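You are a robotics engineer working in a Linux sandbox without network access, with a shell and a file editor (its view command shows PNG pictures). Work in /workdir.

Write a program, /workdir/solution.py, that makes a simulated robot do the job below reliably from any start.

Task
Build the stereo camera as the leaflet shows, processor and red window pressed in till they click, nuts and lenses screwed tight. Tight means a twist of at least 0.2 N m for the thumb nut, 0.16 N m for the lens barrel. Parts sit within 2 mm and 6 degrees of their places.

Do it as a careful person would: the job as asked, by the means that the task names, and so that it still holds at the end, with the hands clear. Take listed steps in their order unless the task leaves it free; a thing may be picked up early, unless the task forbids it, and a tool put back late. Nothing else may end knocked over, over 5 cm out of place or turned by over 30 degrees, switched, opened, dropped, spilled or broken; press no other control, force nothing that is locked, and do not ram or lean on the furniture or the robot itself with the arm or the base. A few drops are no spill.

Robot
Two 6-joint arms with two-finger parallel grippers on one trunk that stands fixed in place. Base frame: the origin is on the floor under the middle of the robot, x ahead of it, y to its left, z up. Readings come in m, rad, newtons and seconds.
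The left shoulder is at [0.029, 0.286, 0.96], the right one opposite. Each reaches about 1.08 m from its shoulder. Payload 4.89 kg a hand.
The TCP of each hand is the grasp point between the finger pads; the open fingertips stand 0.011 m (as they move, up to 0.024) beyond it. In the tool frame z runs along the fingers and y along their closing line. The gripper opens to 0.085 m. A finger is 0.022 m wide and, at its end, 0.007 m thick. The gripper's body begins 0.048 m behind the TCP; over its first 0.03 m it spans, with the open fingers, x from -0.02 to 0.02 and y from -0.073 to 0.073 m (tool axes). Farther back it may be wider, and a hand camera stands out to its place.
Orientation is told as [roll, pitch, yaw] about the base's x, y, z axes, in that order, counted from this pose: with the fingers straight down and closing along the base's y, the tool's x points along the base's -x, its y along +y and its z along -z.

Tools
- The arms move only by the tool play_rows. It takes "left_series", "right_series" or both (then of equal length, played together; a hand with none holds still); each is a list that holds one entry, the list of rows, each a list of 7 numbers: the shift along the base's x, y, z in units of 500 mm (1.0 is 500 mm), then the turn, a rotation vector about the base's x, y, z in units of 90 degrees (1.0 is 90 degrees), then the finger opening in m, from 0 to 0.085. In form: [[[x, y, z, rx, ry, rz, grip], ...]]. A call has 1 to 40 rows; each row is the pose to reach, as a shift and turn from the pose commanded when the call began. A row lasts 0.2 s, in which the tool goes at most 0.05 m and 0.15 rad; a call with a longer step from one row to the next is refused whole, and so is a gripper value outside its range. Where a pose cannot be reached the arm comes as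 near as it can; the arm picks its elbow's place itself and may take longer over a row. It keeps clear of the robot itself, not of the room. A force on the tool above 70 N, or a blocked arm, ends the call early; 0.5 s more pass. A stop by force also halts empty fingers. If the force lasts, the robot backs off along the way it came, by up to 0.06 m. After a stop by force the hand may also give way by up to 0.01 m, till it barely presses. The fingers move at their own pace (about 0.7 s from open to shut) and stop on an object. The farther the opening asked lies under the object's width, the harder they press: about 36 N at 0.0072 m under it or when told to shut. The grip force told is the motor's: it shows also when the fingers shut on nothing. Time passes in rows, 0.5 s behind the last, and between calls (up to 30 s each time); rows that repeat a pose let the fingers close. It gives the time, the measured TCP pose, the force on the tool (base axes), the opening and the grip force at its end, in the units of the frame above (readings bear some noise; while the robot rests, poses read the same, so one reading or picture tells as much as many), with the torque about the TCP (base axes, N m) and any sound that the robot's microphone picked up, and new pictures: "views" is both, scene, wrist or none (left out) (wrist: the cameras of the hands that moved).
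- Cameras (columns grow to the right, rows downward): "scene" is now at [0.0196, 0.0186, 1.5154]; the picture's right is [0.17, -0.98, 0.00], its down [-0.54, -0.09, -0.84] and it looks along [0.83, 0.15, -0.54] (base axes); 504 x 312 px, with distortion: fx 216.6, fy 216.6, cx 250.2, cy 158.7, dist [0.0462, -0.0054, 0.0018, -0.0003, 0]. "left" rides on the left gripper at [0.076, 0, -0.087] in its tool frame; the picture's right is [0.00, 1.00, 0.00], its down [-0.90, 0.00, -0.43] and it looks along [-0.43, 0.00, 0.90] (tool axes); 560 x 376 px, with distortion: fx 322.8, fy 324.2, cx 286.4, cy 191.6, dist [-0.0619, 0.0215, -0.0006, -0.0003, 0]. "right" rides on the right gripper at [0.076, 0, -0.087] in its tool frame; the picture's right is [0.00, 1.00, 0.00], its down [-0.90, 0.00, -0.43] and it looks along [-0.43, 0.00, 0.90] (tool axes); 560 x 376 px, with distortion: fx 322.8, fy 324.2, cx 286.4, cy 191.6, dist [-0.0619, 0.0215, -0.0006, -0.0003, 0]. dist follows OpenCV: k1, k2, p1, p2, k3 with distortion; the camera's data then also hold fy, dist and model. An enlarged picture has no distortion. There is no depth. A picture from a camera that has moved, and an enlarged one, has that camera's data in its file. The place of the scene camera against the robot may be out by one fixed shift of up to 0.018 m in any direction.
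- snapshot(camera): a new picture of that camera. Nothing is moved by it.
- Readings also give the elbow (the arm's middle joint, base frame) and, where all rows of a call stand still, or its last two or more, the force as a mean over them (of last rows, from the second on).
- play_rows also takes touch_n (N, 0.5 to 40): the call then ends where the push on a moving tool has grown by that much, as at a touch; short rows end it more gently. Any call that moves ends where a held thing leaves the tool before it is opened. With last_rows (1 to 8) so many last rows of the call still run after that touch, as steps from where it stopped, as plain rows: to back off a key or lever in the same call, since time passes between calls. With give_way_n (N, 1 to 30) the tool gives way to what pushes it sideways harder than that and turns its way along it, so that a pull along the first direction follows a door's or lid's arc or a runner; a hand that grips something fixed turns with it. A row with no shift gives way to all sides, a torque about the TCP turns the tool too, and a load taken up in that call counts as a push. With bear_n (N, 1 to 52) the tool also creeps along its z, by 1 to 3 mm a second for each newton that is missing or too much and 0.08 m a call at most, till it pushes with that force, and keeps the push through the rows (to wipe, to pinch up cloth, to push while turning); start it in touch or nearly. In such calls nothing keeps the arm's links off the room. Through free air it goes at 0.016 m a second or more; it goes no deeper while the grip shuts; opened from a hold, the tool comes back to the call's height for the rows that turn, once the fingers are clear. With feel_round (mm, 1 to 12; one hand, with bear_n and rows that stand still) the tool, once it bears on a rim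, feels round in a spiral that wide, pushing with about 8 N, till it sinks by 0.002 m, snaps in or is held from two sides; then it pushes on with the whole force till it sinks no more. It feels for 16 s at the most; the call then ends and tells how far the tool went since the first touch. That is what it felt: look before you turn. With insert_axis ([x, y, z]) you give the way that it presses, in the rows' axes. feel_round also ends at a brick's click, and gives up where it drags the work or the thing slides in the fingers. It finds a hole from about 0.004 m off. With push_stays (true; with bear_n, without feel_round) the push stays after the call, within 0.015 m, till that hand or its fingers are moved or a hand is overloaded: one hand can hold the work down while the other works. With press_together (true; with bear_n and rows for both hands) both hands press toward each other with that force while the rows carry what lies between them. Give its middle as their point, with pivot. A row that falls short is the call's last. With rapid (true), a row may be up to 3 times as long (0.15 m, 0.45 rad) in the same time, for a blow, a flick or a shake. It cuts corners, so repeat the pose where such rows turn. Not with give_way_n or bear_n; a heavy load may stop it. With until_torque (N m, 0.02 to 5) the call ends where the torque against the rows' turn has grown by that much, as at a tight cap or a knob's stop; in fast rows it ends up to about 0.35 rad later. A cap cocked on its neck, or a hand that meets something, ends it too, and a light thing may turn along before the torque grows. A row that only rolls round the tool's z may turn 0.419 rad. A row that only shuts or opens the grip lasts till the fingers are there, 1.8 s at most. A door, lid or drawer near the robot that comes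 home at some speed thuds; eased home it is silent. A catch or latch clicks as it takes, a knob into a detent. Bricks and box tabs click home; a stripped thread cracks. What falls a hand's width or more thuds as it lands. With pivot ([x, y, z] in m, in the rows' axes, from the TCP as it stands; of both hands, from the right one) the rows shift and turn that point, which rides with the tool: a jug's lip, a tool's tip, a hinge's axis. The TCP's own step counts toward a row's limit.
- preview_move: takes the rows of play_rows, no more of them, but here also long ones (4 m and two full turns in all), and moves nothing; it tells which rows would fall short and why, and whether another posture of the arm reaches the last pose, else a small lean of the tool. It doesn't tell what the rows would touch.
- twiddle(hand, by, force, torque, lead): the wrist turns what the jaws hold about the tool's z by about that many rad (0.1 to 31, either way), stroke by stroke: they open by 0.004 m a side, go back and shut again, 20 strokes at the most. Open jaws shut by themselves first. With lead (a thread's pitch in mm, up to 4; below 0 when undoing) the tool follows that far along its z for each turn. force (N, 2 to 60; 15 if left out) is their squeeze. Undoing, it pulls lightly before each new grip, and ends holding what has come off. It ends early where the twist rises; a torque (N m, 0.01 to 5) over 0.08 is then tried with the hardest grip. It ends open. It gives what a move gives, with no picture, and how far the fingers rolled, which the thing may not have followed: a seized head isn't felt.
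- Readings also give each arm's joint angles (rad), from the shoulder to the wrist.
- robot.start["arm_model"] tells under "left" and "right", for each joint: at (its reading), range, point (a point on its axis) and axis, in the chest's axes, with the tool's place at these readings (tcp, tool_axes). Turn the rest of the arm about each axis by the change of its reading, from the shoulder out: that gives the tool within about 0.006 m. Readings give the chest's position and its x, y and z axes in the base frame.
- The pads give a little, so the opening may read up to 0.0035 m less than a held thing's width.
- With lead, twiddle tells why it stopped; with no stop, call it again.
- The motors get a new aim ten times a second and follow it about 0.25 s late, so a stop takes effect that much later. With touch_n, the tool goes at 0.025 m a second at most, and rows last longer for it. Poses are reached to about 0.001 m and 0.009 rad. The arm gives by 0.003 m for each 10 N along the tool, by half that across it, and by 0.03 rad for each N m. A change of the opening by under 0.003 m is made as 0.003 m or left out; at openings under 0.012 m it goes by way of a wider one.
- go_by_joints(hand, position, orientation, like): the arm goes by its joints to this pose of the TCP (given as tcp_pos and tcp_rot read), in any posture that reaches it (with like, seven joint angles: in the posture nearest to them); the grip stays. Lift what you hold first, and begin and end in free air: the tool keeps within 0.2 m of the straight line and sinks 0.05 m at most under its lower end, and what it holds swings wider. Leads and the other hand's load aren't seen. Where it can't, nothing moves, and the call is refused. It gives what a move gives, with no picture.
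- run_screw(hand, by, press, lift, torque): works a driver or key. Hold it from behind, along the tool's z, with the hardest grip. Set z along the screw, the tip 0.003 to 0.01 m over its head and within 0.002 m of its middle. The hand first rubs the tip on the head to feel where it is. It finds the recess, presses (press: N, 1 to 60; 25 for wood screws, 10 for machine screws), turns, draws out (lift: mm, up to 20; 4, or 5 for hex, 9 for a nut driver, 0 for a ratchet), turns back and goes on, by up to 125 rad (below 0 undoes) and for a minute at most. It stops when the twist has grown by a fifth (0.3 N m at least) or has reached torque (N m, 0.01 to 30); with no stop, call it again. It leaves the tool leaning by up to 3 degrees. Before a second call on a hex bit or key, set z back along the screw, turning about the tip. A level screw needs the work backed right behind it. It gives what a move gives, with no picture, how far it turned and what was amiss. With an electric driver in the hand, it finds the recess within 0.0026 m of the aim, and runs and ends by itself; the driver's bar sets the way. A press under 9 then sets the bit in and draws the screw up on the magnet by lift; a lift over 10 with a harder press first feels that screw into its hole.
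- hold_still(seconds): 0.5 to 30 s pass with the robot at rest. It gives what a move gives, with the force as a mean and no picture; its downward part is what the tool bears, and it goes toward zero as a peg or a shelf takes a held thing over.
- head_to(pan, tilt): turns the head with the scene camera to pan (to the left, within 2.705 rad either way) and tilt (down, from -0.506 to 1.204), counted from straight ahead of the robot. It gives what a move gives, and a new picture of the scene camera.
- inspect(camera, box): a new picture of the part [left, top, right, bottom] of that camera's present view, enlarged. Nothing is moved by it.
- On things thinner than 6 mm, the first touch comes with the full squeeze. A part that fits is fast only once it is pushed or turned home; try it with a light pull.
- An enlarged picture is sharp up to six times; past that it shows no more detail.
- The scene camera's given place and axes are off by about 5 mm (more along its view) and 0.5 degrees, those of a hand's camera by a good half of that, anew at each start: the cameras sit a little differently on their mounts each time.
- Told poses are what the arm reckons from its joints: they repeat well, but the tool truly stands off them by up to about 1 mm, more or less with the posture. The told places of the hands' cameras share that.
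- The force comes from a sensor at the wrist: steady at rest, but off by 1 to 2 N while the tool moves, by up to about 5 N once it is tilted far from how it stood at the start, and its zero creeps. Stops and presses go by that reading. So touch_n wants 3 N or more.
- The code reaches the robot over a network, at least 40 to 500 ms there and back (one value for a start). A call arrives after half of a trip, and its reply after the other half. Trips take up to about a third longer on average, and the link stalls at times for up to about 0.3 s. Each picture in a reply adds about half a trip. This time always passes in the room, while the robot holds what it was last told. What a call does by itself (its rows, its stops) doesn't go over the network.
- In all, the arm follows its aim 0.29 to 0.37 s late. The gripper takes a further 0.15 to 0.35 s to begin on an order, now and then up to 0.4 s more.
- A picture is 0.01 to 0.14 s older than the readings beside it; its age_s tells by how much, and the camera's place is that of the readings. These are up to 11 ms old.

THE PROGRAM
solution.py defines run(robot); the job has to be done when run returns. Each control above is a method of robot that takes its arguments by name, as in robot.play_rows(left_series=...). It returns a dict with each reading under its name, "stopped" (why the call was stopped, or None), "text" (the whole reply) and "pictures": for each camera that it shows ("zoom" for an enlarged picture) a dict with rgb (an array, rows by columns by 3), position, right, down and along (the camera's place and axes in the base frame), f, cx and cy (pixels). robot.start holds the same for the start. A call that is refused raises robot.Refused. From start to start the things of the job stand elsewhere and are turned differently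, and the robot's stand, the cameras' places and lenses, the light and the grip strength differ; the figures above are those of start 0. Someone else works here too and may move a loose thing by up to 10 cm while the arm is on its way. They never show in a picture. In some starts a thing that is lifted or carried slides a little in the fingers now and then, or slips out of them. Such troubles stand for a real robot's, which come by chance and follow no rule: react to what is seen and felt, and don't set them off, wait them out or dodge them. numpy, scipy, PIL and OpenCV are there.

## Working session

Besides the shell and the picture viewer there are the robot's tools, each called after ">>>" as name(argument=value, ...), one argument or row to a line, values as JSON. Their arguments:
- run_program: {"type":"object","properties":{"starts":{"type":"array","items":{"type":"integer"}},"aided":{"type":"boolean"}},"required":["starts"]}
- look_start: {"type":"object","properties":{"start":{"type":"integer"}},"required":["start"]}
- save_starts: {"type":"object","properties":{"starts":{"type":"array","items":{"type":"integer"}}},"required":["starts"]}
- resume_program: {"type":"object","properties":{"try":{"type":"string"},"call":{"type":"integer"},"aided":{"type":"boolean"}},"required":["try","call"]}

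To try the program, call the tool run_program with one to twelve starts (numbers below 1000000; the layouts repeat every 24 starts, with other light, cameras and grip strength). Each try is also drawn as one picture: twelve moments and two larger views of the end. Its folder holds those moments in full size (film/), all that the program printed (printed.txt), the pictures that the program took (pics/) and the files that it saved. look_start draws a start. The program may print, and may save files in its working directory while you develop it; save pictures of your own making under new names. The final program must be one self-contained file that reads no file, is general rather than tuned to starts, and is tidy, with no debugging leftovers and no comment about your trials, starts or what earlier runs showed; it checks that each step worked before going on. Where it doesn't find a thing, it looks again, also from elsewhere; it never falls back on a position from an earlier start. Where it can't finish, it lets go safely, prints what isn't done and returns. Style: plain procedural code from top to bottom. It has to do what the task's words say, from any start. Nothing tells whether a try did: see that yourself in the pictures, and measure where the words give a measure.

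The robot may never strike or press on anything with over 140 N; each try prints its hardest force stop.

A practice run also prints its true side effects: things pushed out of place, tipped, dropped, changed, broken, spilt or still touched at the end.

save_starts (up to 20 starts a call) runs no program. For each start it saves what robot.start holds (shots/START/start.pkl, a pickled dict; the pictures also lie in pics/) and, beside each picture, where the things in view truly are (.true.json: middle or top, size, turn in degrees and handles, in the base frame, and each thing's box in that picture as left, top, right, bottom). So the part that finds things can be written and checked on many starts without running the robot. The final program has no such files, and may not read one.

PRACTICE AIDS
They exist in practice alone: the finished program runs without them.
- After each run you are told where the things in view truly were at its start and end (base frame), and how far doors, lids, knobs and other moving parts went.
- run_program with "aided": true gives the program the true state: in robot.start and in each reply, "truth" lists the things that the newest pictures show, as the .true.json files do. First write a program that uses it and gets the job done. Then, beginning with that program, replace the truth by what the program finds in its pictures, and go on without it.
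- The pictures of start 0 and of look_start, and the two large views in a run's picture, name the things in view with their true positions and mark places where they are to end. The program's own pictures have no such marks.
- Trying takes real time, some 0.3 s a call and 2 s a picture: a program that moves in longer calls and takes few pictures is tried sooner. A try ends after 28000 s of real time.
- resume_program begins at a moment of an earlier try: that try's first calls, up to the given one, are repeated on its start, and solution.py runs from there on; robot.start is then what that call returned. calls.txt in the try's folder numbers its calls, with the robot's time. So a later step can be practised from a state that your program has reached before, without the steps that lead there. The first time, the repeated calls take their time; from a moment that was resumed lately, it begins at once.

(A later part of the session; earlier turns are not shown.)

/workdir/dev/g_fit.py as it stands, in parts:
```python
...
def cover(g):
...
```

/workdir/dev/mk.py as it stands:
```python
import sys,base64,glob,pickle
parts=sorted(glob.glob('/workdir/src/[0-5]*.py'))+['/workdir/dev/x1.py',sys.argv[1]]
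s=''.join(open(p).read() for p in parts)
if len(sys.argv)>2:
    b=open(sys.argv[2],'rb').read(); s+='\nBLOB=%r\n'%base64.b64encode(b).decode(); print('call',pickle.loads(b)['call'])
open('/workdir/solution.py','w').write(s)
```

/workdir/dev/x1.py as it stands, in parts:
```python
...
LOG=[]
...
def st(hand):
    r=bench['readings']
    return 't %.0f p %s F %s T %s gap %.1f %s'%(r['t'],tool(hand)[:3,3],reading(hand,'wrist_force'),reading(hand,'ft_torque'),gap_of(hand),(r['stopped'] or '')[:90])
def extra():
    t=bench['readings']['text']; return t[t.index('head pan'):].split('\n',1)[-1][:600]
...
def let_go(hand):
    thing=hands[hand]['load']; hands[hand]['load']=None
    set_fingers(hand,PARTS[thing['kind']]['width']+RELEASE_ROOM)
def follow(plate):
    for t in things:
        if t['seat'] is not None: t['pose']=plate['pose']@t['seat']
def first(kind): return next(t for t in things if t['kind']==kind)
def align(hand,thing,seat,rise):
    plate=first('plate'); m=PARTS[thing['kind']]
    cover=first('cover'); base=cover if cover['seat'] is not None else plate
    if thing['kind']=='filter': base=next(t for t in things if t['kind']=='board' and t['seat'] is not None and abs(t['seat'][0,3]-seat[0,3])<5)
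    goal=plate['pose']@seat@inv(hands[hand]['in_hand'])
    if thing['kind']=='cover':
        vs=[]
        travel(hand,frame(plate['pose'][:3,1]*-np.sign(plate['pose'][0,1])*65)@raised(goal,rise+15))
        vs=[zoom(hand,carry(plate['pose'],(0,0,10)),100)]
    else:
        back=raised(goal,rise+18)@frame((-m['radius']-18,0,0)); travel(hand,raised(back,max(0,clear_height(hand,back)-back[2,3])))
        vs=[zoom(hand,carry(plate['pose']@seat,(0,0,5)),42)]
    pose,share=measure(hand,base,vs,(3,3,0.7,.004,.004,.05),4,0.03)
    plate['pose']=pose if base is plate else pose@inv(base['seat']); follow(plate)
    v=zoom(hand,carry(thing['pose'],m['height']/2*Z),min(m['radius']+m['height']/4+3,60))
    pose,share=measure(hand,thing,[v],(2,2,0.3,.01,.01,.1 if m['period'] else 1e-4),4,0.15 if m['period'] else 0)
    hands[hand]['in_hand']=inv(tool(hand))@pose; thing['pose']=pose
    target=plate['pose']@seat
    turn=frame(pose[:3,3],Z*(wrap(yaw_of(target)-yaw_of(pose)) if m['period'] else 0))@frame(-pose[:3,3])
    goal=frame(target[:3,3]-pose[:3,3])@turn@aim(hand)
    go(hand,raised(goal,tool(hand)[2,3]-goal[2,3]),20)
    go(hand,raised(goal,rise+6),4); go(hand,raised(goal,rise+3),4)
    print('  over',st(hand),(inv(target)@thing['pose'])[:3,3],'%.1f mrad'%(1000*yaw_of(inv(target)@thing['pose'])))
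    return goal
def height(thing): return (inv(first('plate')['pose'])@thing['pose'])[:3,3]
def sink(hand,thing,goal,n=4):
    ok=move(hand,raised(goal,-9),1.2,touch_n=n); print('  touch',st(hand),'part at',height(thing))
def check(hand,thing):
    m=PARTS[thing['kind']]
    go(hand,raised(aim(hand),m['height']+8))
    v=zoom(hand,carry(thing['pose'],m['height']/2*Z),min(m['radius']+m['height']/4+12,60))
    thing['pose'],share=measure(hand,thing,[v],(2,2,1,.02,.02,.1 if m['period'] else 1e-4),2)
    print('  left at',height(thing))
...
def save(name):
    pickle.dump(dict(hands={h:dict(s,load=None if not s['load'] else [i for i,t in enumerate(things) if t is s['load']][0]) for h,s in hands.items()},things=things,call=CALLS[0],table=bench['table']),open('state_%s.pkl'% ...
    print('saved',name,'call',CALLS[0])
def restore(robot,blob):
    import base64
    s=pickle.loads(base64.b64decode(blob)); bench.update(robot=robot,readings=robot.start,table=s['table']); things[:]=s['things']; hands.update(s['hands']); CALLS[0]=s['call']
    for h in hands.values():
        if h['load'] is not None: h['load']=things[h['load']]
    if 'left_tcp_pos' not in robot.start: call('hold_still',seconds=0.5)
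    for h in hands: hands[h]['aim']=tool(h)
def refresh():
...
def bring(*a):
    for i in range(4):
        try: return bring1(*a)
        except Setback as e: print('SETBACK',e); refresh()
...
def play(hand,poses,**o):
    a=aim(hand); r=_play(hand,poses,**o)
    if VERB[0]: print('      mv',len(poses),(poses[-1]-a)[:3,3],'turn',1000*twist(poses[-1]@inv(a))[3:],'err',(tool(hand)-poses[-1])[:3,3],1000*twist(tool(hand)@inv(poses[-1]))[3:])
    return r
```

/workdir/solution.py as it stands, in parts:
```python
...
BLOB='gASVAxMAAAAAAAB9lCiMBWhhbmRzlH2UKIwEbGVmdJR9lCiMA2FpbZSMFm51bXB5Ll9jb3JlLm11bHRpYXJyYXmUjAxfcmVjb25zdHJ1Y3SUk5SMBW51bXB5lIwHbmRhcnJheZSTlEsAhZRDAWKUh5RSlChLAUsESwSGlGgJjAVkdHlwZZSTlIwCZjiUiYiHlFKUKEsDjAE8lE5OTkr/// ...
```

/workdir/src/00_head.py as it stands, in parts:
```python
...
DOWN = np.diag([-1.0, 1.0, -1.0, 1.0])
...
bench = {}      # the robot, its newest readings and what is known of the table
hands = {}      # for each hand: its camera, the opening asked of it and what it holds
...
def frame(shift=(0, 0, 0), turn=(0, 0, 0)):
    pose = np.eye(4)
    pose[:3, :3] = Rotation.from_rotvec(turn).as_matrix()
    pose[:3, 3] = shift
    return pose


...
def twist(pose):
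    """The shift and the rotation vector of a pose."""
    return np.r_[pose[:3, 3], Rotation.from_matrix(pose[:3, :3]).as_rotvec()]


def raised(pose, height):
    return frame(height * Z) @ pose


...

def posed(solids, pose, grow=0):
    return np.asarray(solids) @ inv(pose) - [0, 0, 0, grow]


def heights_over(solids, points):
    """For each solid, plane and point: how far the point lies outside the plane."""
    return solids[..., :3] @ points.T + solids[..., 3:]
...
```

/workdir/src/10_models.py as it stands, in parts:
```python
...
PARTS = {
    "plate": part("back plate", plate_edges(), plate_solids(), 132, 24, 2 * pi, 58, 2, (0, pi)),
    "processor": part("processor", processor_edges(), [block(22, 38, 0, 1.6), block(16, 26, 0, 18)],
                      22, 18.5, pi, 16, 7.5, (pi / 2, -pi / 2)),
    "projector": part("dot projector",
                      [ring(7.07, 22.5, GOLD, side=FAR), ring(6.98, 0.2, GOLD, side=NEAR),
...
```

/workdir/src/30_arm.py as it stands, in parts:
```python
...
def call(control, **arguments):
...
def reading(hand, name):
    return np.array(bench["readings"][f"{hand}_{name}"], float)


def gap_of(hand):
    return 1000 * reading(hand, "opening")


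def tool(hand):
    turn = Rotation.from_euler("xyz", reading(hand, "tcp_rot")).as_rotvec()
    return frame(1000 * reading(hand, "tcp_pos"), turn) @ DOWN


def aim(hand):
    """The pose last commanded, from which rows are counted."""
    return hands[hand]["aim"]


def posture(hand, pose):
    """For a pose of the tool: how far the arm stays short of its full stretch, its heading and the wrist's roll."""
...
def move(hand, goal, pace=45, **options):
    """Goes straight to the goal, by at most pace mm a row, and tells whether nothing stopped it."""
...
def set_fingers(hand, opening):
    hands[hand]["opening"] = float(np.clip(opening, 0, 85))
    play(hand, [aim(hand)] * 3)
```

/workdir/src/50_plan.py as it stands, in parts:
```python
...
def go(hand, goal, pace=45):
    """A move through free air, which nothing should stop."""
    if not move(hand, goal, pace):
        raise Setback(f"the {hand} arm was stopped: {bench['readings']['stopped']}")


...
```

View /workdir/pics/m1.png

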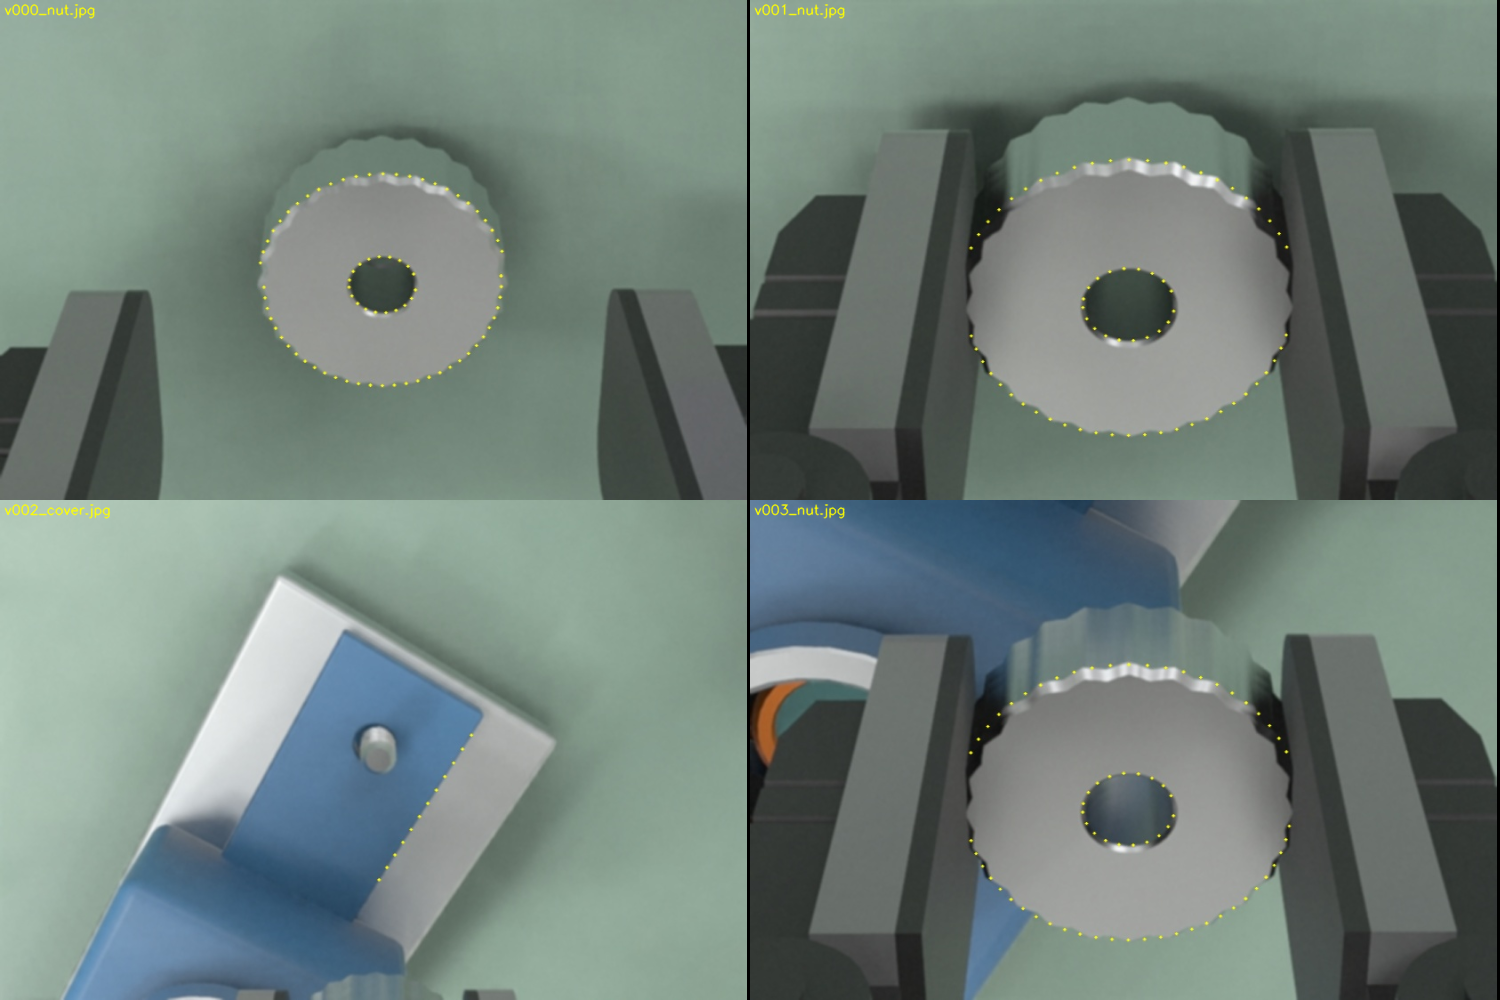

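```bash
cd /workdir; cat > dev/x1b.py <<'E'
def tr(hand,*names):
    t=call('snapshot',camera=hand)['truth']; return [(x['name'][:9],x['centre'],x['yaw'],x['tilt']) for x in t if any(n in x['name'] for n in names) and norm(np.array(x['centre'][:2])*1000-first('plate')['pose'][:2,3])<125]
def body(robot):
    restore(robot,BLOB)
    hand='left'; thing=hands[hand]['load']; home=aim(hand)
    for i in range(6):
        r=call('twiddle',hand=hand,by=15,force=15,torque=0.3,lead=1.0); hands[hand]['aim']=tool(hand)
        print('twiddle',st(hand),height(thing),1000*twist(tool(hand)@inv(home))[3:]); print(r['text'][r['text'].index('fingers rolled'):]); print(r['stopped'])
        print(tr(hand,'nut','plate'))
        if r['fingers rolled']<14.5: break
        hands[hand]['opening']=gap_of(hand)
        go(hand,raised(home,tool(hand)[2,3]-home[2,3]))
    print(r['text'])
    hands[hand]['opening']=gap_of(hand); hands[hand]['load']=None; thing['seat']=frame((113,0,14.3))
    save('nut1')
def run(robot):
    try: body(robot)
    finally: pickle.dump(LOG,open('log.pkl','wb'))
E
python3 dev/mk.py dev/x1b.py runs/016_start11/state_nut_on.pkl; tail -12 runs/016_start11/calls.txt
```

```text
call 186
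181 319.2 s inspect
182 319.8 s inspect
183 322.0 s play_rows
184 324.4 s play_rows
185 325.6 s play_rows
186 327.8 s play_rows
187 358.2 s twiddle
188 358.4 s snapshot
189 388.8 s twiddle
190 389.0 s snapshot
191 419.3 s twiddle
192 419.4 s snapshot
```

>>> resume_program(
  try="016_start11",
  call=186,
  aided=true,
)

```text
start 11: the program ran to its end; ended at 526 s after 8 calls; force stops 0; side effects: none; picture: runs/017_start11/film.png
truly, at the start (base frame, m): back plate middle [0.817, 0.009, 0.752], turned 95.0 degrees; sensor board middle [0.648, 0.089, 0.747], turned 161.0 degrees; filter cell middle [0.632, 0.245, 0.747], turned 123.0 degrees; sensor board middle [0.807, -0.234, 0.747], turned 165.0 degrees; filter cell middle [0.639, -0.307, 0.747], turned 171.0 degrees; dot projector middle [0.637, -0.382, 0.752], turned -58.0 degrees; front cover middle [0.916, -0.102, 0.757], turned -89.0 degrees; processor module middle [0.718, 0.299, 0.749], turned -140.0 degrees; thumb nut middle [0.773, 0.249, 0.747], turned -78.0 degrees; thumb nut middle [0.743, -0.066, 0.747], turned 20.0 degrees; lens barrel middle [0.855, 0.218, 0.756], turned 178.0 degrees; lens barrel middle [0.788, -0.432, 0.756], turned 107.0 degrees
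truly, at the end (base frame, m): back plate middle [0.798, 0.007, 0.752], turned 84.0 degrees; filter cell middle [0.803, 0.062, 0.768], turned 84.0 degrees; dot projector middle [0.799, 0.025, 0.762], turned 36.0 degrees; front cover middle [0.798, 0.006, 0.767], turned 84.0 degrees; processor module middle [0.796, -0.012, 0.762], turned -96.0 degrees; thumb nut middle [0.81, 0.119, 0.762], turned -161.0 degrees; thumb nut middle [0.729, -0.063, 0.747], turned 22.0 degrees; lens barrel middle [0.855, 0.218, 0.756], turned 178.0 degrees; lens barrel middle [0.788, -0.432, 0.756], turned 107.0 degrees; leaflet middle [1.147, -0.025, 0.873], turned -88.0 degrees
twiddle t 393 p [808.4 121.1 787.1] F [ 0.4 -0.1 -0.5] T [0.12 0.02 0.01] gap 38.2  [113.12  -1.02  20.13] [  6.49 -10.5  721.02]
fingers rolled: 14.992
strokes: 7
None
[('back plat', [0.818, 0.008, 0.752], 95.0, 0), ('thumb nut', [0.808, 0.12, 0.766], 92.0, 0), ('thumb nut', [0.743, -0.066, 0.747], 20.0, 0)]
twiddle t 460 p [807.5 121.4 786. ] F [ 0.6  1.3 -0.8] T [0.01 0.06 0.01] gap 38.2  [112.98  -0.3   19.03] [-13.38 -10.69 713.94]
fingers rolled: 14.992
strokes: 7
None
[('back plat', [0.817, 0.008, 0.752], 95.0, 0), ('thumb nut', [0.806, 0.121, 0.764], -46.0, 0), ('thumb nut', [0.743, -0.066, 0.747], 20.0, 0)]
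twiddle t 526 p [808.4 120.  785. ] F [ 0.3 -0.9 -0.8] T [ 0.14  0.03 -0.01] gap 38.2 the twist at the wrist rose to the torque asked for [111.76  -0.62  18.03] [  0.67   3.19 845.  ]
fingers rolled: 8.36
strokes: 7
stopped: the twist at the wrist rose to the torque asked for
the twist at the wrist rose to the torque asked for
[('back plat', [0.798, 0.007, 0.752], 84.0, 0), ('thumb nut', [0.81, 0.119, 0.762], -161.0, 0), ('thumb nut', [0.729, -0.063, 0.747], 22.0, 0)]
t: 525.7
left_tcp_pos: [0.8084, 0.12, 0.785]
left_tcp_rot: [-0.003, 0.003, -0.106]
left_wrist_force: [0.3, -0.9, -0.8]
left_mean force: [0.3, -1.0, -0.87]
left_ft_torque: [0.14, 0.03, -0.01]
left_opening: 0.0382
left_finger_force: 0.0
left_joint angles: [0.213, 0.955, 0.0, 1.089, 2.04, 1.566, 0.106]
left_elbow: [0.397, 0.3398, 1.2061]
right_tcp_pos: [0.47, -0.4296, 0.9698]
right_tcp_rot: [-0.002, -0.005, 0.004]
right_wrist_force: [0.1, 0.3, -0.3]
right_mean force: [0.24, 0.4, -0.62]
right_ft_torque: [-0.02, 0.03, -0.02]
right_opening: 0.0605
right_finger_force: 0.1
right_joint angles: [-0.356, -0.161, 0.0, 2.175, 2.021, 1.571, -0.36]
right_elbow: [-0.0009, -0.3899, 1.38]
chest position: [-0.0002, 0.0, 0.96]
chest axes: [[1.0, 0.0, 0.0], [0.0, 1.0, 0.0], [0.0, 0.0, 1.0]]
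head pan, tilt: [-0.134, 0.827]
fingers rolled: 8.36
strokes: 7
stopped: the twist at the wrist rose to the torque asked for
saved nut1 call 194
```

```bash
cd /workdir; python3 - <<'E'
p='src/00_head.py'; s=open(p).read()
s=s.replace('''def posed(solids, pose, grow=0):
    return np.asarray(solids) @ inv(pose) - [0, 0, 0, grow]
''','''def posed(solids, pose, grow=0):
    """The solids in a pose, with their walls moved out by grow; their ends only ever move in."""
    solids = np.asarray(solids) @ inv(pose)
    solids[..., 3] -= np.r_[np.full(16, grow), min(grow, 0), min(grow, 0)]
    return solids
''')
open(p,'w').write(s)
p='dev/x1.py'; s=open(p).read()
s=s.replace("base=cover if cover['seat'] is not None else plate","base=cover if thing['kind'] in ('window','lens') else plate")
s+='''
def tr(hand,*names):
    t=call('snapshot',camera=hand)['truth']; return [(x['name'][:9],x['centre'],x['yaw'],x['tilt']) for x in t if any(n in x['name'] for n in names) and norm(np.array(x['centre'][:2])*1000-first('plate')['pose'][:2,3])<125]
'''
open(p,'w').write(s)
E
cat > dev/x1b.py <<'E'
def roll_to(hand,centre,roll):
    p=frame(centre[:3,3])@DOWN; _,h,_=posture(hand,p)
    return h+roll
def body(robot):
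    restore(robot,BLOB)
    go('left',raised(aim('left'),60))
    plate=first('plate'); plate['pose']=frame((798,7,739.5),Z*np.radians(84)); follow(plate); refresh()
    hand,thing,seat,goal=bring('nut',-113,14.3,10)
    sink(hand,thing,goal); 
    save('nut2_on')
    c=aim(hand)[:3,3].copy(); _,h,r0=posture(hand,aim(hand)); print('roll',r0)
    hands[hand]['load']=None
    for i in range(7):
        set_fingers(hand,34)
        go(hand,frame(c,Z*(h+2.7))@DOWN)
        set_fingers(hand,0); print('shut',st(hand),reading(hand,'finger_force'))
        n=14; poses=[frame(c-Z*5.4/(2*pi)*(k+1)/n,Z*(h+2.7-5.4*(k+1)/n))@DOWN for k in range(n)]
        for half in (poses[:7],poses[7:]):
            r=play(hand,half,until_torque=0.12); print('  turn',st(hand),posture(hand,tool(hand))[2],extra()); 
        c=c-Z*5.4/(2*pi)
        print(tr(hand,'nut','plate'))
        if i==5: save('nut2_six')
        if r['stopped']: break
def run(robot):
    try: body(robot)
    finally: pickle.dump(LOG,open('log.pkl','wb'))
E
python3 dev/mk.py dev/x1b.py runs/017_start11/state_nut1.pkl
```

```text
call 194
```

>>> resume_program(
  try="017_start11",
  call=194,
  aided=true,
)

```text
start 11: the program ran to its end; ended at 694 s after 73 calls; force stops 0; side effects: sh nut1 is still touched; picture: runs/018_start11/film.png
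truly, at the start (base frame, m): back plate middle [0.817, 0.009, 0.752], turned 95.0 degrees; sensor board middle [0.648, 0.089, 0.747], turned 161.0 degrees; filter cell middle [0.632, 0.245, 0.747], turned 123.0 degrees; sensor board middle [0.807, -0.234, 0.747], turned 165.0 degrees; filter cell middle [0.639, -0.307, 0.747], turned 171.0 degrees; dot projector middle [0.637, -0.382, 0.752], turned -58.0 degrees; front cover middle [0.916, -0.102, 0.757], turned -89.0 degrees; processor module middle [0.718, 0.299, 0.749], turned -140.0 degrees; thumb nut middle [0.773, 0.249, 0.747], turned -78.0 degrees; thumb nut middle [0.743, -0.066, 0.747], turned 20.0 degrees; lens barrel middle [0.855, 0.218, 0.756], turned 178.0 degrees; lens barrel middle [0.788, -0.432, 0.756], turned 107.0 degrees
truly, at the end (base frame, m): back plate middle [0.798, 0.007, 0.752], turned 84.0 degrees; filter cell middle [0.804, 0.062, 0.768], turned 84.0 degrees; sensor board middle [0.792, -0.047, 0.759], turned 84.0 degrees; filter cell middle [0.792, -0.047, 0.768], turned 173.0 degrees; dot projector middle [0.8, 0.025, 0.762], turned 36.0 degrees; front cover middle [0.798, 0.007, 0.767], turned 84.0 degrees; processor module middle [0.796, -0.012, 0.762], turned -96.0 degrees; thumb nut middle [0.81, 0.12, 0.762], turned -161.0 degrees; thumb nut middle [0.786, -0.105, 0.762], turned 64.0 degrees; lens barrel middle [0.855, 0.218, 0.756], turned 178.0 degrees; leaflet middle [1.147, -0.025, 0.873], turned -88.0 degrees; wooden sleeve middle [0.815, 0.645, 0.808], turned -90.0 degrees
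1
  turn t 611 p [ 786.7 -106.   786.9] F [ 0.5 -0.5 -0.4] T [0.02 0.02 0.01] gap 26.1  0.001288811428821564 head pan, tilt: [-0.134, 0.827]
  turn t 613 p [ 786.2 -105.6  786.4] F [-0.6 -0.1 -0.1] T [0.06 0.01 0.03] gap 26.1  -2.6966426226416997 head pan, tilt: [-0.134, 0.827]
[('back plat', [0.798, 0.008, 0.752], 84.0, 0), ('thumb nut', [0.81, 0.12, 0.762], -161.0, 0), ('thumb nut', [0.786, -0.104, 0.766], -139.0, 0)]
shut t 629 p [ 786.1 -105.2  786.3] F [0.4 0.4 0.1] T [ 0.09  0.03 -0.01] gap 25.7  25.2
  turn t 631 p [ 785.9 -105.   785.8] F [ 0.4 -0.9 -0.2] T [0.09 0.02 0.01] gap 25.7  0.0018004177285303 head pan, tilt: [-0.134, 0.827]
  turn t 634 p [ 786.2 -105.7  785.2] F [-1.5  0.  -0.1] T [ 0.05 -0.04  0.01] gap 25.7  -2.7006599397235833 head pan, tilt: [-0.134, 0.827]
[('back plat', [0.798, 0.007, 0.752], 84.0, 0), ('thumb nut', [0.81, 0.12, 0.762], -161.0, 0), ('thumb nut', [0.786, -0.105, 0.765], -89.0, 0)]
shut t 649 p [ 786.3 -105.5  785.6] F [-0.1  0.1 -0.2] T [ 0.05 -0.02 -0.02] gap 25.7  24.5
  turn t 651 p [ 786.4 -105.4  785.2] F [0.2 0.1 2.8] T [0.03 0.   0.02] gap 25.7  -0.002549825477751842 head pan, tilt: [-0.134, 0.827]
  turn t 654 p [ 786.1 -105.5  785. ] F [ 0.4 -0.4  3.1] T [ 0.05 -0.04  0.02] gap 25.7  -2.702937157228294 head pan, tilt: [-0.134, 0.827]
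[('back plat', [0.798, 0.007, 0.752], 84.0, 0), ('thumb nut', [0.81, 0.12, 0.762], -161.0, 0), ('thumb nut', [0.786, -0.105, 0.764], -38.0, 0)]
shut t 669 p [ 785.6 -105.4  784.8] F [ 0.1 -0.4  0.2] T [-0.02  0.03  0.  ] gap 26.1  24.9
  turn t 672 p [ 786.  -105.3  784.3] F [ 0.5 -0.6  0. ] T [0.05 0.05 0.02] gap 26.1  0.0022044278661573612 head pan, tilt: [-0.134, 0.827]
  turn t 674 p [ 785.6 -105.4  784. ] F [-1.5 -0.3 -0.3] T [ 0.06 -0.14  0.02] gap 26.1  -2.695220439168499 head pan, tilt: [-0.134, 0.827]
[('back plat', [0.798, 0.008, 0.752], 84.0, 0), ('thumb nut', [0.81, 0.12, 0.762], -161.0, 0), ('thumb nut', [0.786, -0.105, 0.763], 13.0, 0)]
saved nut2_six call 259
shut t 689 p [ 786.7 -105.3  783.6] F [ 0.1 -0.8  0.1] T [0.09 0.03 0.  ] gap 26.1  24.9
  turn t 692 p [ 786.  -104.3  783.3] F [-0.5  0.2  0.3] T [0.08 0.05 0.03] gap 26.1  -0.0030406843731637413 head pan, tilt: [-0.134, 0.827]
  turn t 694 p [ 786.5 -105.   782.8] F [-0.4 -0.4  0. ] T [ 0.09 -0.06  0.13] gap 26.1  -2.697590512732577 head pan, tilt: [-0.134, 0.827]
[('back plat', [0.798, 0.007, 0.752], 84.0, 0), ('thumb nut', [0.81, 0.12, 0.762], -161.0, 0), ('thumb nut', [0.786, -0.105, 0.762], 64.0, 0)]
```

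```bash
cd /workdir; cat runs/018_start11/printed.txt | cut -c1-220 | head -70
```

```text
nut -113 right cost 1.51
   see 0 nut share 0.95 d [ 0.15 -0.8  -0.06] [0.   0.01 0.  ] z 739.94
  at grasp True t 544 p [729.2 -63.8 768.1] F [0. 0. 0.] T [0.02 0.01 0.01] gap 41.3  [ 0.25 -0.09 -0.4   0.   -0.24 -1.83]
  shut t 545 p [729.2 -63.8 768.1] F [-0.2 -0.1  0.2] T [ 0.05 -0.01  0.02] gap 25.7  24.2
   see 1 nut share 0.82 d [-0.17 -0.01 -0.01] [-0.    0.01 -0.  ] z 739.92
  in hand [ 0.1  -0.04 -0.42 -2.05 -0.43 -1.83]
   see 2 plate share 1.00 d [-0.19 -0.12  0.09] [0.   0.02 0.05] z 739.59
   see 3 nut share 0.86 d [-0.03 -0.01 -0.03] [-0.02  0.07 -0.  ] z 795.69
  over t 557 p [ 786.3 -105.7  795.5] F [ 0.1 -0.5 -0.6] T [0.08 0.03 0.01] gap 25.7  [-0.09 -0.01 13.37] -2.2 mrad
  touch t 560 p [ 786.  -104.9  788.8] F [0.  0.2 0.7] T [0.03 0.   0.02] gap 25.7 stopped in row 10 (right hand): the force on the tool changed by as much as was asked; the part at [-112.29    0.45   20.97]
saved nut2_on call 213
roll 0.7061755874423946
shut t 569 p [ 786.  -104.9  788.8] F [-0.1  0.4 -0.2] T [ 0.05 -0.03  0.02] gap 25.7  24.4
  turn t 571 p [ 786.1 -105.   788.4] F [ 0.1 -0.1  0.1] T [0.02 0.01 0.03] gap 25.7  0.002481502935589354 head pan, tilt: [-0.134, 0.827]
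  turn t 573 p [ 785.9 -105.3  788.1] F [-0.5  0.   0.2] T [ 0.03 -0.06  0.03] gap 25.7  -2.6995311939203464 head pan, tilt: [-0.134, 0.827]
[('back plat', [0.798, 0.008, 0.752], 84.0, 0), ('thumb nut', [0.81, 0.12, 0.762], -161.0, 0), ('thumb nut', [0.786, -0.105, 0.768], 119.0, 0)]
shut t 589 p [ 786.2 -105.5  788.1] F [-0.4  0.3  0.1] T [ 0.04 -0.06  0.  ] gap 26.1  24.5
  turn t 591 p [ 786.4 -105.5  787.7] F [-0.1 -0.4  0.1] T [0.09 0.   0.02] gap 26.1  0.0031949893852031203 head pan, tilt: [-0.134, 0.827]
  turn t 594 p [ 787.  -105.3  786.8] F [ 0.4 -0.3  0.2] T [ 0.05 -0.01  0.03] gap 26.1  -2.6969324199266147 head pan, tilt: [-0.134, 0.827]
[('back plat', [0.798, 0.007, 0.752], 84.0, 0), ('thumb nut', [0.81, 0.12, 0.762], -161.0, 0), ('thumb nut', [0.786, -0.105, 0.767], 170.0, 0)]
shut t 609 p [ 785.9 -105.4  787.1] F [-0.1 -0.3  0. ] T [ 0.06 -0.01  0.01] gap 26.1  25.1
  turn t 611 p [ 786.7 -106.   786.9] F [ 0.5 -0.5 -0.4] T [0.02 0.02 0.01] gap 26.1  0.001288811428821564 head pan, tilt: [-0.134, 0.827]
  turn t 613 p [ 786.2 -105.6  786.4] F [-0.6 -0.1 -0.1] T [0.06 0.01 0.03] gap 26.1  -2.6966426226416997 head pan, tilt: [-0.134, 0.827]
[('back plat', [0.798, 0.008, 0.752], 84.0, 0), ('thumb nut', [0.81, 0.12, 0.762], -161.0, 0), ('thumb nut', [0.786, -0.104, 0.766], -139.0, 0)]
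shut t 629 p [ 786.1 -105.2  786.3] F [0.4 0.4 0.1] T [ 0.09  0.03 -0.01] gap 25.7  25.2
  turn t 631 p [ 785.9 -105.   785.8] F [ 0.4 -0.9 -0.2] T [0.09 0.02 0.01] gap 25.7  0.0018004177285303 head pan, tilt: [-0.134, 0.827]
  turn t 634 p [ 786.2 -105.7  785.2] F [-1.5  0.  -0.1] T [ 0.05 -0.04  0.01] gap 25.7  -2.7006599397235833 head pan, tilt: [-0.134, 0.827]
[('back plat', [0.798, 0.007, 0.752], 84.0, 0), ('thumb nut', [0.81, 0.12, 0.762], -161.0, 0), ('thumb nut', [0.786, -0.105, 0.765], -89.0, 0)]
shut t 649 p [ 786.3 -105.5  785.6] F [-0.1  0.1 -0.2] T [ 0.05 -0.02 -0.02] gap 25.7  24.5
  turn t 651 p [ 786.4 -105.4  785.2] F [0.2 0.1 2.8] T [0.03 0.   0.02] gap 25.7  -0.002549825477751842 head pan, tilt: [-0.134, 0.827]
  turn t 654 p [ 786.1 -105.5  785. ] F [ 0.4 -0.4  3.1] T [ 0.05 -0.04  0.02] gap 25.7  -2.702937157228294 head pan, tilt: [-0.134, 0.827]
[('back plat', [0.798, 0.007, 0.752], 84.0, 0), ('thumb nut', [0.81, 0.12, 0.762], -161.0, 0), ('thumb nut', [0.786, -0.105, 0.764], -38.0, 0)]
shut t 669 p [ 785.6 -105.4  784.8] F [ 0.1 -0.4  0.2] T [-0.02  0.03  0.  ] gap 26.1  24.9
  turn t 672 p [ 786.  -105.3  784.3] F [ 0.5 -0.6  0. ] T [0.05 0.05 0.02] gap 26.1  0.0022044278661573612 head pan, tilt: [-0.134, 0.827]
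  turn t 674 p [ 785.6 -105.4  784. ] F [-1.5 -0.3 -0.3] T [ 0.06 -0.14  0.02] gap 26.1  -2.695220439168499 head pan, tilt: [-0.134, 0.827]
[('back plat', [0.798, 0.008, 0.752], 84.0, 0), ('thumb nut', [0.81, 0.12, 0.762], -161.0, 0), ('thumb nut', [0.786, -0.105, 0.763], 13.0, 0)]
saved nut2_six call 259
shut t 689 p [ 786.7 -105.3  783.6] F [ 0.1 -0.8  0.1] T [0.09 0.03 0.  ] gap 26.1  24.9
  turn t 692 p [ 786.  -104.3  783.3] F [-0.5  0.2  0.3] T [0.08 0.05 0.03] gap 26.1  -0.0030406843731637413 head pan, tilt: [-0.134, 0.827]
  turn t 694 p [ 786.5 -105.   782.8] F [-0.4 -0.4  0. ] T [ 0.09 -0.06  0.13] gap 26.1  -2.697590512732577 head pan, tilt: [-0.134, 0.827]
[('back plat', [0.798, 0.007, 0.752], 84.0, 0), ('thumb nut', [0.81, 0.12, 0.762], -161.0, 0), ('thumb nut', [0.786, -0.105, 0.762], 64.0, 0)]
```

```bash
cd /workdir; cat > dev/x1b.py <<'E'
def body(robot):
    restore(robot,BLOB); hand='right'
    call('hold_still',seconds=0.5); hands[hand]['aim']=tool(hand)
    c=aim(hand)[:3,3].copy(); _,h,r0=posture(hand,aim(hand)); print('roll',r0,c)
    set_fingers(hand,34)
    go(hand,frame(c,Z*(h+0.5))@DOWN)
    set_fingers(hand,0); print('shut',st(hand),reading(hand,'finger_force'))
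    for k in range(26):
        a=0.5-0.05*(k+1)
        play(hand,[frame(c,Z*(h+a))@DOWN]*2); r=bench['readings']
        print('%.2f %.3f'%(a,posture(hand,tool(hand))[2]),r[hand+'_ft_torque'],r[hand+'_wrist_force'],r[hand+'_opening'],'heard' in r['text'] and extra(),[(x['centre'][:2],x['yaw']) for x in tr2(hand) if x['name']=='back plate' or x['name']=='thumb nut' and x['centre'][1]<0])
    set_fingers(hand,34); print(st(hand))
def tr2(hand): return call('snapshot',camera=hand)['truth']
def run(robot):
    try: body(robot)
    finally: pickle.dump(LOG,open('log.pkl','wb'))
E
python3 dev/mk.py dev/x1b.py runs/018_start11/state_nut2_six.pkl; tail -3 runs/018_start11/calls.txt
```

```text
call 259
265 691.6 s play_rows
266 693.8 s play_rows
267 693.9 s snapshot
```

>>> resume_program(
  try="018_start11",
  call=266,
  aided=true,
)

```text
start 11: the program ran to its end; ended at 746 s after 58 calls; force stops 0; side effects: none; picture: runs/019_start11/film.png
truly, at the start (base frame, m): back plate middle [0.817, 0.009, 0.752], turned 95.0 degrees; sensor board middle [0.648, 0.089, 0.747], turned 161.0 degrees; filter cell middle [0.632, 0.245, 0.747], turned 123.0 degrees; sensor board middle [0.807, -0.234, 0.747], turned 165.0 degrees; filter cell middle [0.639, -0.307, 0.747], turned 171.0 degrees; dot projector middle [0.637, -0.382, 0.752], turned -58.0 degrees; front cover middle [0.916, -0.102, 0.757], turned -89.0 degrees; processor module middle [0.718, 0.299, 0.749], turned -140.0 degrees; thumb nut middle [0.773, 0.249, 0.747], turned -78.0 degrees; thumb nut middle [0.743, -0.066, 0.747], turned 20.0 degrees; lens barrel middle [0.855, 0.218, 0.756], turned 178.0 degrees; lens barrel middle [0.788, -0.432, 0.756], turned 107.0 degrees
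truly, at the end (base frame, m): back plate middle [0.797, 0.009, 0.752], turned 83.0 degrees; filter cell middle [0.804, 0.063, 0.768], turned 83.0 degrees; sensor board middle [0.791, -0.045, 0.759], turned 83.0 degrees; filter cell middle [0.791, -0.045, 0.768], turned 172.0 degrees; dot projector middle [0.8, 0.027, 0.762], turned 35.0 degrees; front cover middle [0.798, 0.008, 0.767], turned 83.0 degrees; processor module middle [0.795, -0.01, 0.762], turned -97.0 degrees; thumb nut middle [0.811, 0.121, 0.762], turned -162.0 degrees; thumb nut middle [0.783, -0.103, 0.762], turned 49.0 degrees; lens barrel middle [0.855, 0.218, 0.756], turned 178.0 degrees; leaflet middle [1.147, -0.025, 0.873], turned -88.0 degrees; wooden sleeve middle [0.815, 0.645, 0.808], turned -90.0 degrees
0.007], 84.0), ([0.786, -0.105], 58.0)]
0.20 0.205 [0.02, -0.01, 0.14] [-0.6, 0.2, 0.1] 0.0257 False [([0.798, 0.007], 84.0), ([0.786, -0.105], 57.0)]
0.15 0.161 [0.08, -0.04, 0.15] [-0.5, 0.0, -0.1] 0.0257 False [([0.798, 0.007], 84.0), ([0.786, -0.105], 56.0)]
0.10 0.112 [0.13, 0.0, 0.15] [-0.2, -1.3, 0.8] 0.0257 False [([0.798, 0.007], 84.0), ([0.786, -0.105], 55.0)]
0.05 0.058 [0.12, 0.03, 0.16] [-0.1, -1.3, 0.2] 0.0257 False [([0.798, 0.007], 84.0), ([0.785, -0.105], 54.0)]
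0.00 0.010 [-0.08, -0.07, 0.22] [-0.1, 0.2, -0.3] 0.0257 False [([0.798, 0.007], 84.0), ([0.785, -0.105], 53.0)]
-0.05 -0.041 [-0.07, 0.01, 0.15] [0.3, -0.2, -0.2] 0.0261 False [([0.798, 0.007], 84.0), ([0.785, -0.105], 52.0)]
-0.10 -0.092 [0.21, 0.03, 0.11] [0.0, -0.8, -0.2] 0.0261 False [([0.798, 0.007], 84.0), ([0.785, -0.105], 52.0)]
-0.15 -0.142 [-0.04, -0.04, 0.12] [0.5, -1.2, 0.0] 0.0261 False [([0.798, 0.007], 84.0), ([0.785, -0.105], 52.0)]
-0.20 -0.194 [0.02, 0.02, 0.07] [-0.6, -0.2, -0.3] 0.0261 False [([0.798, 0.007], 84.0), ([0.785, -0.105], 52.0)]
-0.25 -0.249 [0.05, -0.04, 0.07] [-0.2, 0.2, -0.5] 0.0257 False [([0.798, 0.007], 84.0), ([0.785, -0.105], 51.0)]
-0.30 -0.293 [0.06, -0.05, 0.07] [-0.7, -0.8, 0.3] 0.0257 False [([0.798, 0.008], 83.0), ([0.785, -0.104], 51.0)]
-0.35 -0.343 [0.13, -0.1, 0.11] [-1.0, -0.6, 0.1] 0.0257 False [([0.798, 0.008], 83.0), ([0.785, -0.104], 51.0)]
-0.40 -0.388 [-0.04, -0.04, 0.16] [0.0, -0.7, 0.1] 0.0257 False [([0.797, 0.008], 83.0), ([0.784, -0.104], 51.0)]
-0.45 -0.440 [-0.05, 0.05, 0.14] [-1.7, -0.5, -0.5] 0.0261 False [([0.798, 0.008], 83.0), ([0.785, -0.104], 51.0)]
-0.50 -0.491 [-0.03, -0.03, 0.14] [0.4, -0.2, 0.1] 0.0261 False [([0.798, 0.008], 83.0), ([0.785, -0.104], 50.0)]
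-0.55 -0.543 [-0.13, 0.01, 0.13] [-0.1, -1.7, -0.1] 0.0261 False [([0.798, 0.009], 83.0), ([0.784, -0.103], 50.0)]
-0.60 -0.595 [0.0, -0.01, 0.11] [0.2, -1.4, 0.0] 0.0261 False [([0.798, 0.009], 83.0), ([0.784, -0.103], 50.0)]
-0.65 -0.642 [0.02, -0.06, 0.12] [-0.3, -0.8, -0.1] 0.0261 False [([0.798, 0.009], 83.0), ([0.784, -0.103], 50.0)]
-0.70 -0.693 [0.04, 0.03, 0.12] [0.5, -1.1, 0.1] 0.0257 False [([0.798, 0.009], 83.0), ([0.784, -0.103], 50.0)]
-0.75 -0.742 [-0.01, 0.0, 0.18] [-1.0, -0.2, -0.1] 0.0257 False [([0.798, 0.009], 83.0), ([0.784, -0.103], 49.0)]
-0.80 -0.790 [0.15, -0.02, 0.17] [-1.2, -1.5, 1.2] 0.0257 False [([0.797, 0.009], 83.0), ([0.783, -0.103], 49.0)]
t 746 p [ 786.  -105.1  782.6] F [-0.1  0.  -0.1] T [ 0.01 -0.01  0.  ] gap 34.7
```

```bash
cd /workdir; cat runs/019_start11/printed.txt | cut -c1-220 | head -8
```

```text
roll -2.701472447215864 [ 786.5 -105.2  782.6]
shut t 706 p [ 786.2 -105.3  782.6] F [-0.4  0.   0.3] T [ 0.05 -0.01 -0.01] gap 26.1  25.0
0.45 0.457 [0.06, -0.01, 0.12] [-0.1, -0.3, 0.1] 0.0261 False [([0.798, 0.007], 84.0), ([0.786, -0.105], 61.0)]
0.40 0.404 [-0.03, -0.09, 0.07] [-0.1, 0.2, -0.2] 0.0261 False [([0.798, 0.007], 84.0), ([0.786, -0.105], 58.0)]
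0.35 0.354 [0.06, 0.01, 0.11] [0.4, -0.5, 0.1] 0.0261 False [([0.798, 0.007], 84.0), ([0.786, -0.105], 58.0)]
0.30 0.305 [0.13, 0.05, 0.1] [0.4, -0.8, -0.6] 0.0261 False [([0.798, 0.007], 84.0), ([0.786, -0.105], 58.0)]
0.25 0.254 [0.07, -0.03, 0.09] [-0.2, -0.2, 0.0] 0.0257 False [([0.798, 0.007], 84.0), ([0.786, -0.105], 58.0)]
0.20 0.205 [0.02, -0.01, 0.14] [-0.6, 0.2, 0.1] 0.0257 False [([0.798, 0.007], 84.0), ([0.786, -0.105], 57.0)]
```

```bash
cd /workdir; cat > dev/x1b.py <<'E'
def body(robot):
    restore(robot,BLOB); hand='right'
    call('hold_still',seconds=0.5); hands[hand]['aim']=tool(hand)
    c=aim(hand)[:3,3].copy(); _,h,r0=posture(hand,aim(hand)); print('roll',r0,c)
    for step,th in ((0.05,0.15),(0.05,0.2),(0.05,0.25),(0.05,0.3),(0.1,0.25),(0.1,0.3),(0.1,0.4),(0.2,0.3),(0.2,0.4),(0.4,0.5)):
        set_fingers(hand,34)
        go(hand,frame(c,Z*(h+0.5))@DOWN)
        set_fingers(hand,0)
        n=int(0.8/step)
        r=play(hand,[frame(c,Z*(h+0.5-step*(k+1)))@DOWN for k in range(n)],until_torque=th)
        print(step,th,'%.3f'%(0.5-posture(hand,tool(hand))[2]),r[hand+'_ft_torque'],r[hand+'_wrist_force'],r[hand+'_opening'],(r['stopped'] or '')[:100],'heard' in r['text'] and extra(),[(x['centre'][:2],x['yaw']) for x in tr2(hand) if x['name']=='back plate' or x['name']=='thumb nut' and x['centre'][1]<0])
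    set_fingers(hand,34); print(st(hand))
def tr2(hand): return call('snapshot',camera=hand)['truth']
def run(robot):
    try: body(robot)
    finally: pickle.dump(LOG,open('log.pkl','wb'))
E
python3 dev/mk.py dev/x1b.py runs/018_start11/state_nut2_six.pkl
```

```text
call 259
```

>>> resume_program(
  try="018_start11",
  call=266,
  aided=true,
)

```text
start 11: the program ran to its end; ended at 790 s after 53 calls; force stops 0; side effects: sh cover is still touched; picture: runs/020_start11/film.png
truly, at the start (base frame, m): back plate middle [0.817, 0.009, 0.752], turned 95.0 degrees; sensor board middle [0.648, 0.089, 0.747], turned 161.0 degrees; filter cell middle [0.632, 0.245, 0.747], turned 123.0 degrees; sensor board middle [0.807, -0.234, 0.747], turned 165.0 degrees; filter cell middle [0.639, -0.307, 0.747], turned 171.0 degrees; dot projector middle [0.637, -0.382, 0.752], turned -58.0 degrees; front cover middle [0.916, -0.102, 0.757], turned -89.0 degrees; processor module middle [0.718, 0.299, 0.749], turned -140.0 degrees; thumb nut middle [0.773, 0.249, 0.747], turned -78.0 degrees; thumb nut middle [0.743, -0.066, 0.747], turned 20.0 degrees; lens barrel middle [0.855, 0.218, 0.756], turned 178.0 degrees; lens barrel middle [0.788, -0.432, 0.756], turned 107.0 degrees
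truly, at the end (base frame, m): back plate middle [0.819, 0.003, 0.752], turned 71.0 degrees; filter cell middle [0.802, -0.049, 0.768], turned 161.0 degrees; front cover middle [0.819, 0.002, 0.767], turned 71.0 degrees; processor module middle [0.813, -0.015, 0.762], turned -109.0 degrees; thumb nut middle [0.782, -0.104, 0.762], turned 36.0 degrees; lens barrel middle [0.855, 0.218, 0.756], turned 178.0 degrees; leaflet middle [1.147, -0.025, 0.873], turned -88.0 degrees; wooden sleeve middle [0.815, 0.645, 0.808], turned -90.0 degrees
roll -2.701472447215864 [ 786.5 -105.2  782.6]
0.05 0.15 0.070 [0.02, -0.04, -0.16] [-0.1, -0.1, -0.1] 0.0261 stopped in row 3 (right hand): the torque grew by the amount asked; the commanded pose is now the me False [([0.798, 0.007], 84.0), ([0.786, -0.105], 60.0)]
0.05 0.2 0.062 [0.08, -0.05, -0.16] [-0.4, -0.3, 0.1] 0.0261 stopped in row 3 (right hand): the torque grew by the amount asked; the commanded pose is now the me False [([0.798, 0.007], 84.0), ([0.786, -0.105], 56.0)]
0.05 0.25 0.080 [0.03, 0.01, -0.11] [0.0, 0.1, -0.1] 0.0257 stopped in row 3 (right hand): the torque grew by the amount asked; the commanded pose is now the me False [([0.798, 0.007], 84.0), ([0.786, -0.105], 54.0)]
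0.05 0.3 0.791 [0.01, 0.03, 0.12] [0.2, -0.3, -0.1] 0.0257  False [([0.798, 0.007], 84.0), ([0.786, -0.105], 52.0)]
0.1 0.25 0.484 [0.05, -0.02, -0.12] [-0.1, -0.2, 0.0] 0.0257 stopped in row 7 (right hand): the torque grew by the amount asked; the commanded pose is now the me False [([0.798, 0.008], 83.0), ([0.785, -0.105], 51.0)]
0.1 0.3 0.790 [0.08, 0.03, 0.08] [-0.6, -0.8, -0.2] 0.0257  False [([0.798, 0.007], 83.0), ([0.785, -0.105], 51.0)]
0.1 0.4 0.786 [-0.03, 0.01, 0.03] [-0.3, -2.5, 0.1] 0.0257  False [([0.798, 0.008], 82.0), ([0.783, -0.104], 49.0)]
0.2 0.3 0.785 [0.01, -0.03, 0.13] [0.3, -1.1, -0.1] 0.0261  False [([0.803, 0.006], 80.0), ([0.783, -0.105], 47.0)]
0.2 0.4 0.787 [-0.07, -0.02, 0.13] [-0.8, -2.0, -0.1] 0.0261  False [([0.804, 0.006], 80.0), ([0.784, -0.105], 46.0)]
0.4 0.5 0.781 [0.11, -0.01, 0.18] [-0.5, -0.6, 0.9] 0.0257  False [([0.819, 0.002], 71.0), ([0.782, -0.104], 36.0)]
t 790 p [ 786.4 -105.1  782.9] F [ 0.  -2.6  0.5] T [ 0.05  0.03 -0.01] gap 33.1
```

```bash
cd /workdir; cat runs/020_start11/printed.txt | cut -c1-260 | head -4
```

```text
roll -2.701472447215864 [ 786.5 -105.2  782.6]
0.05 0.15 0.070 [0.02, -0.04, -0.16] [-0.1, -0.1, -0.1] 0.0261 stopped in row 3 (right hand): the torque grew by the amount asked; the commanded pose is now the me False [([0.798, 0.007], 84.0), ([0.786, -0.105], 60.0)]
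0.05 0.2 0.062 [0.08, -0.05, -0.16] [-0.4, -0.3, 0.1] 0.0261 stopped in row 3 (right hand): the torque grew by the amount asked; the commanded pose is now the me False [([0.798, 0.007], 84.0), ([0.786, -0.105], 56.0)]
0.05 0.25 0.080 [0.03, 0.01, -0.11] [0.0, 0.1, -0.1] 0.0257 stopped in row 3 (right hand): the torque grew by the amount asked; the commanded pose is now the me False [([0.798, 0.007], 84.0), ([0.786, -0.105], 54.0)]
```

```bash
cd /workdir; cat >> dev/x1.py <<'E'
def press(hand,thing,top,n=26):
    go(hand,raised(aim(hand),PARTS[thing['kind']]['height']+2)); set_fingers(hand,0)
    top=raised(aim(hand),thing['pose'][2,3]+top+24.3-aim(hand)[2,3])
    go(hand,raised(top,4)); move(hand,raised(top,-5),1.2,touch_n=3); print('  top',st(hand),'top z',tool(hand)[2,3]-24.3-740)
    for i in range(16):
        r=play(hand,[raised(aim(hand),-1)]*2); hands[hand]['aim']=raised(aim(hand),0); print('   push',st(hand),'heard' in r['text'] and extra())
        if 'heard' in r['text']: break
def strokes(hand,c,pitch,count):
    _,h,r0=posture(hand,aim(hand)); w=PARTS[hands[hand]['load']['kind']]['width']; hands[hand]['load']=None
    for i in range(count):
        set_fingers(hand,w+8)
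        go(hand,frame(c,Z*(h+2.7))@DOWN)
        set_fingers(hand,0); print('shut',st(hand),reading(hand,'finger_force'))
        n=14; poses=[frame(c-Z*pitch*5.4/(2*pi)*(k+1)/n,Z*(h+2.7-5.4*(k+1)/n))@DOWN for k in range(n)]
        for half in (poses[:7],poses[7:]):
            r=play(hand,half,until_torque=0.1); print('  turn',st(hand)[:110],'%.2f'%posture(hand,tool(hand))[2],'heard' in r['text'] and extra())
            if r['stopped']: break
        c=c-Z*pitch*5.4/(2*pi)
        print([(x['centre'],x['yaw'],x['tilt'],x['foot_top_z']) for x in call('snapshot',camera=hand)['truth'] if x['name']=='lens barrel' and norm(1000*np.array(x['centre'][:2])-c[:2])<9])
        if r['stopped']: break
    return c,h,w
def tighten(hand,c,h,w,tries):
    for step,th in tries:
        set_fingers(hand,w+8)
        go(hand,frame(c,Z*(h+0.5))@DOWN)
        set_fingers(hand,0)
        n=int(0.8/step)
        r=play(hand,[frame(c,Z*(h+0.5-step*(k+1)))@DOWN for k in range(n)],until_torque=th)
        print(step,th,'%.3f'%(0.5-posture(hand,tool(hand))[2]),r[hand+'_ft_torque'],r[hand+'_wrist_force'],(r['stopped'] or '')[:50],'heard' in r['text'] and extra(),[(x['centre'],x['yaw']) for x in call('snapshot',camera=hand)['truth'] if x['name']=='back plate' or x['name'] in ('thumb nut','lens barrel') and norm(1000*np.array(x['centre'][:2])-c[:2])<9])
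    set_fingers(hand,w+8)
E
cat > dev/x1b.py <<'E'
def body(robot):
    restore(robot,BLOB); hand='right'
    call('hold_still',seconds=0.5); hands[hand]['aim']=tool(hand)
    c=aim(hand)[:3,3].copy(); _,h,r0=posture(hand,aim(hand))
    tighten(hand,c,h,26,[(0.06,0.25)])
    nut=min((t for t in things if t['kind']=='nut' and t['seat'] is None),key=lambda t:norm(t['pose'][:2,3]-c[:2])); nut['seat']=frame((-113,0,14.3)); follow(first('plate'))
    go(hand,raised(aim(hand),40)); refresh()
    hand,thing,seat,goal=bring('window',18,37.5,8)
    sink(hand,thing,goal); seat[2,3]=height(thing)[2]; let_go(hand); thing['seat']=seat; save('window_on'); press(hand,thing,16); hands[hand]['opening']=40; check(hand,thing)
    save('window')
    hand,thing,seat,goal=bring('lens',55,38.5,10)
    sink(hand,thing,goal); save('lens_on')
    c,h,w=strokes(hand,aim(hand)[:3,3].copy(),1,9)
    tighten(hand,c,h,w,[(0.05,0.13),(0.05,0.16),(0.05,0.2),(0.05,0.24),(0.05,0.28)])
def run(robot):
    try: body(robot)
    finally: pickle.dump(LOG,open('log.pkl','wb'))
E
python3 dev/mk.py dev/x1b.py runs/018_start11/state_nut2_six.pkl
```

```text
call 259
```

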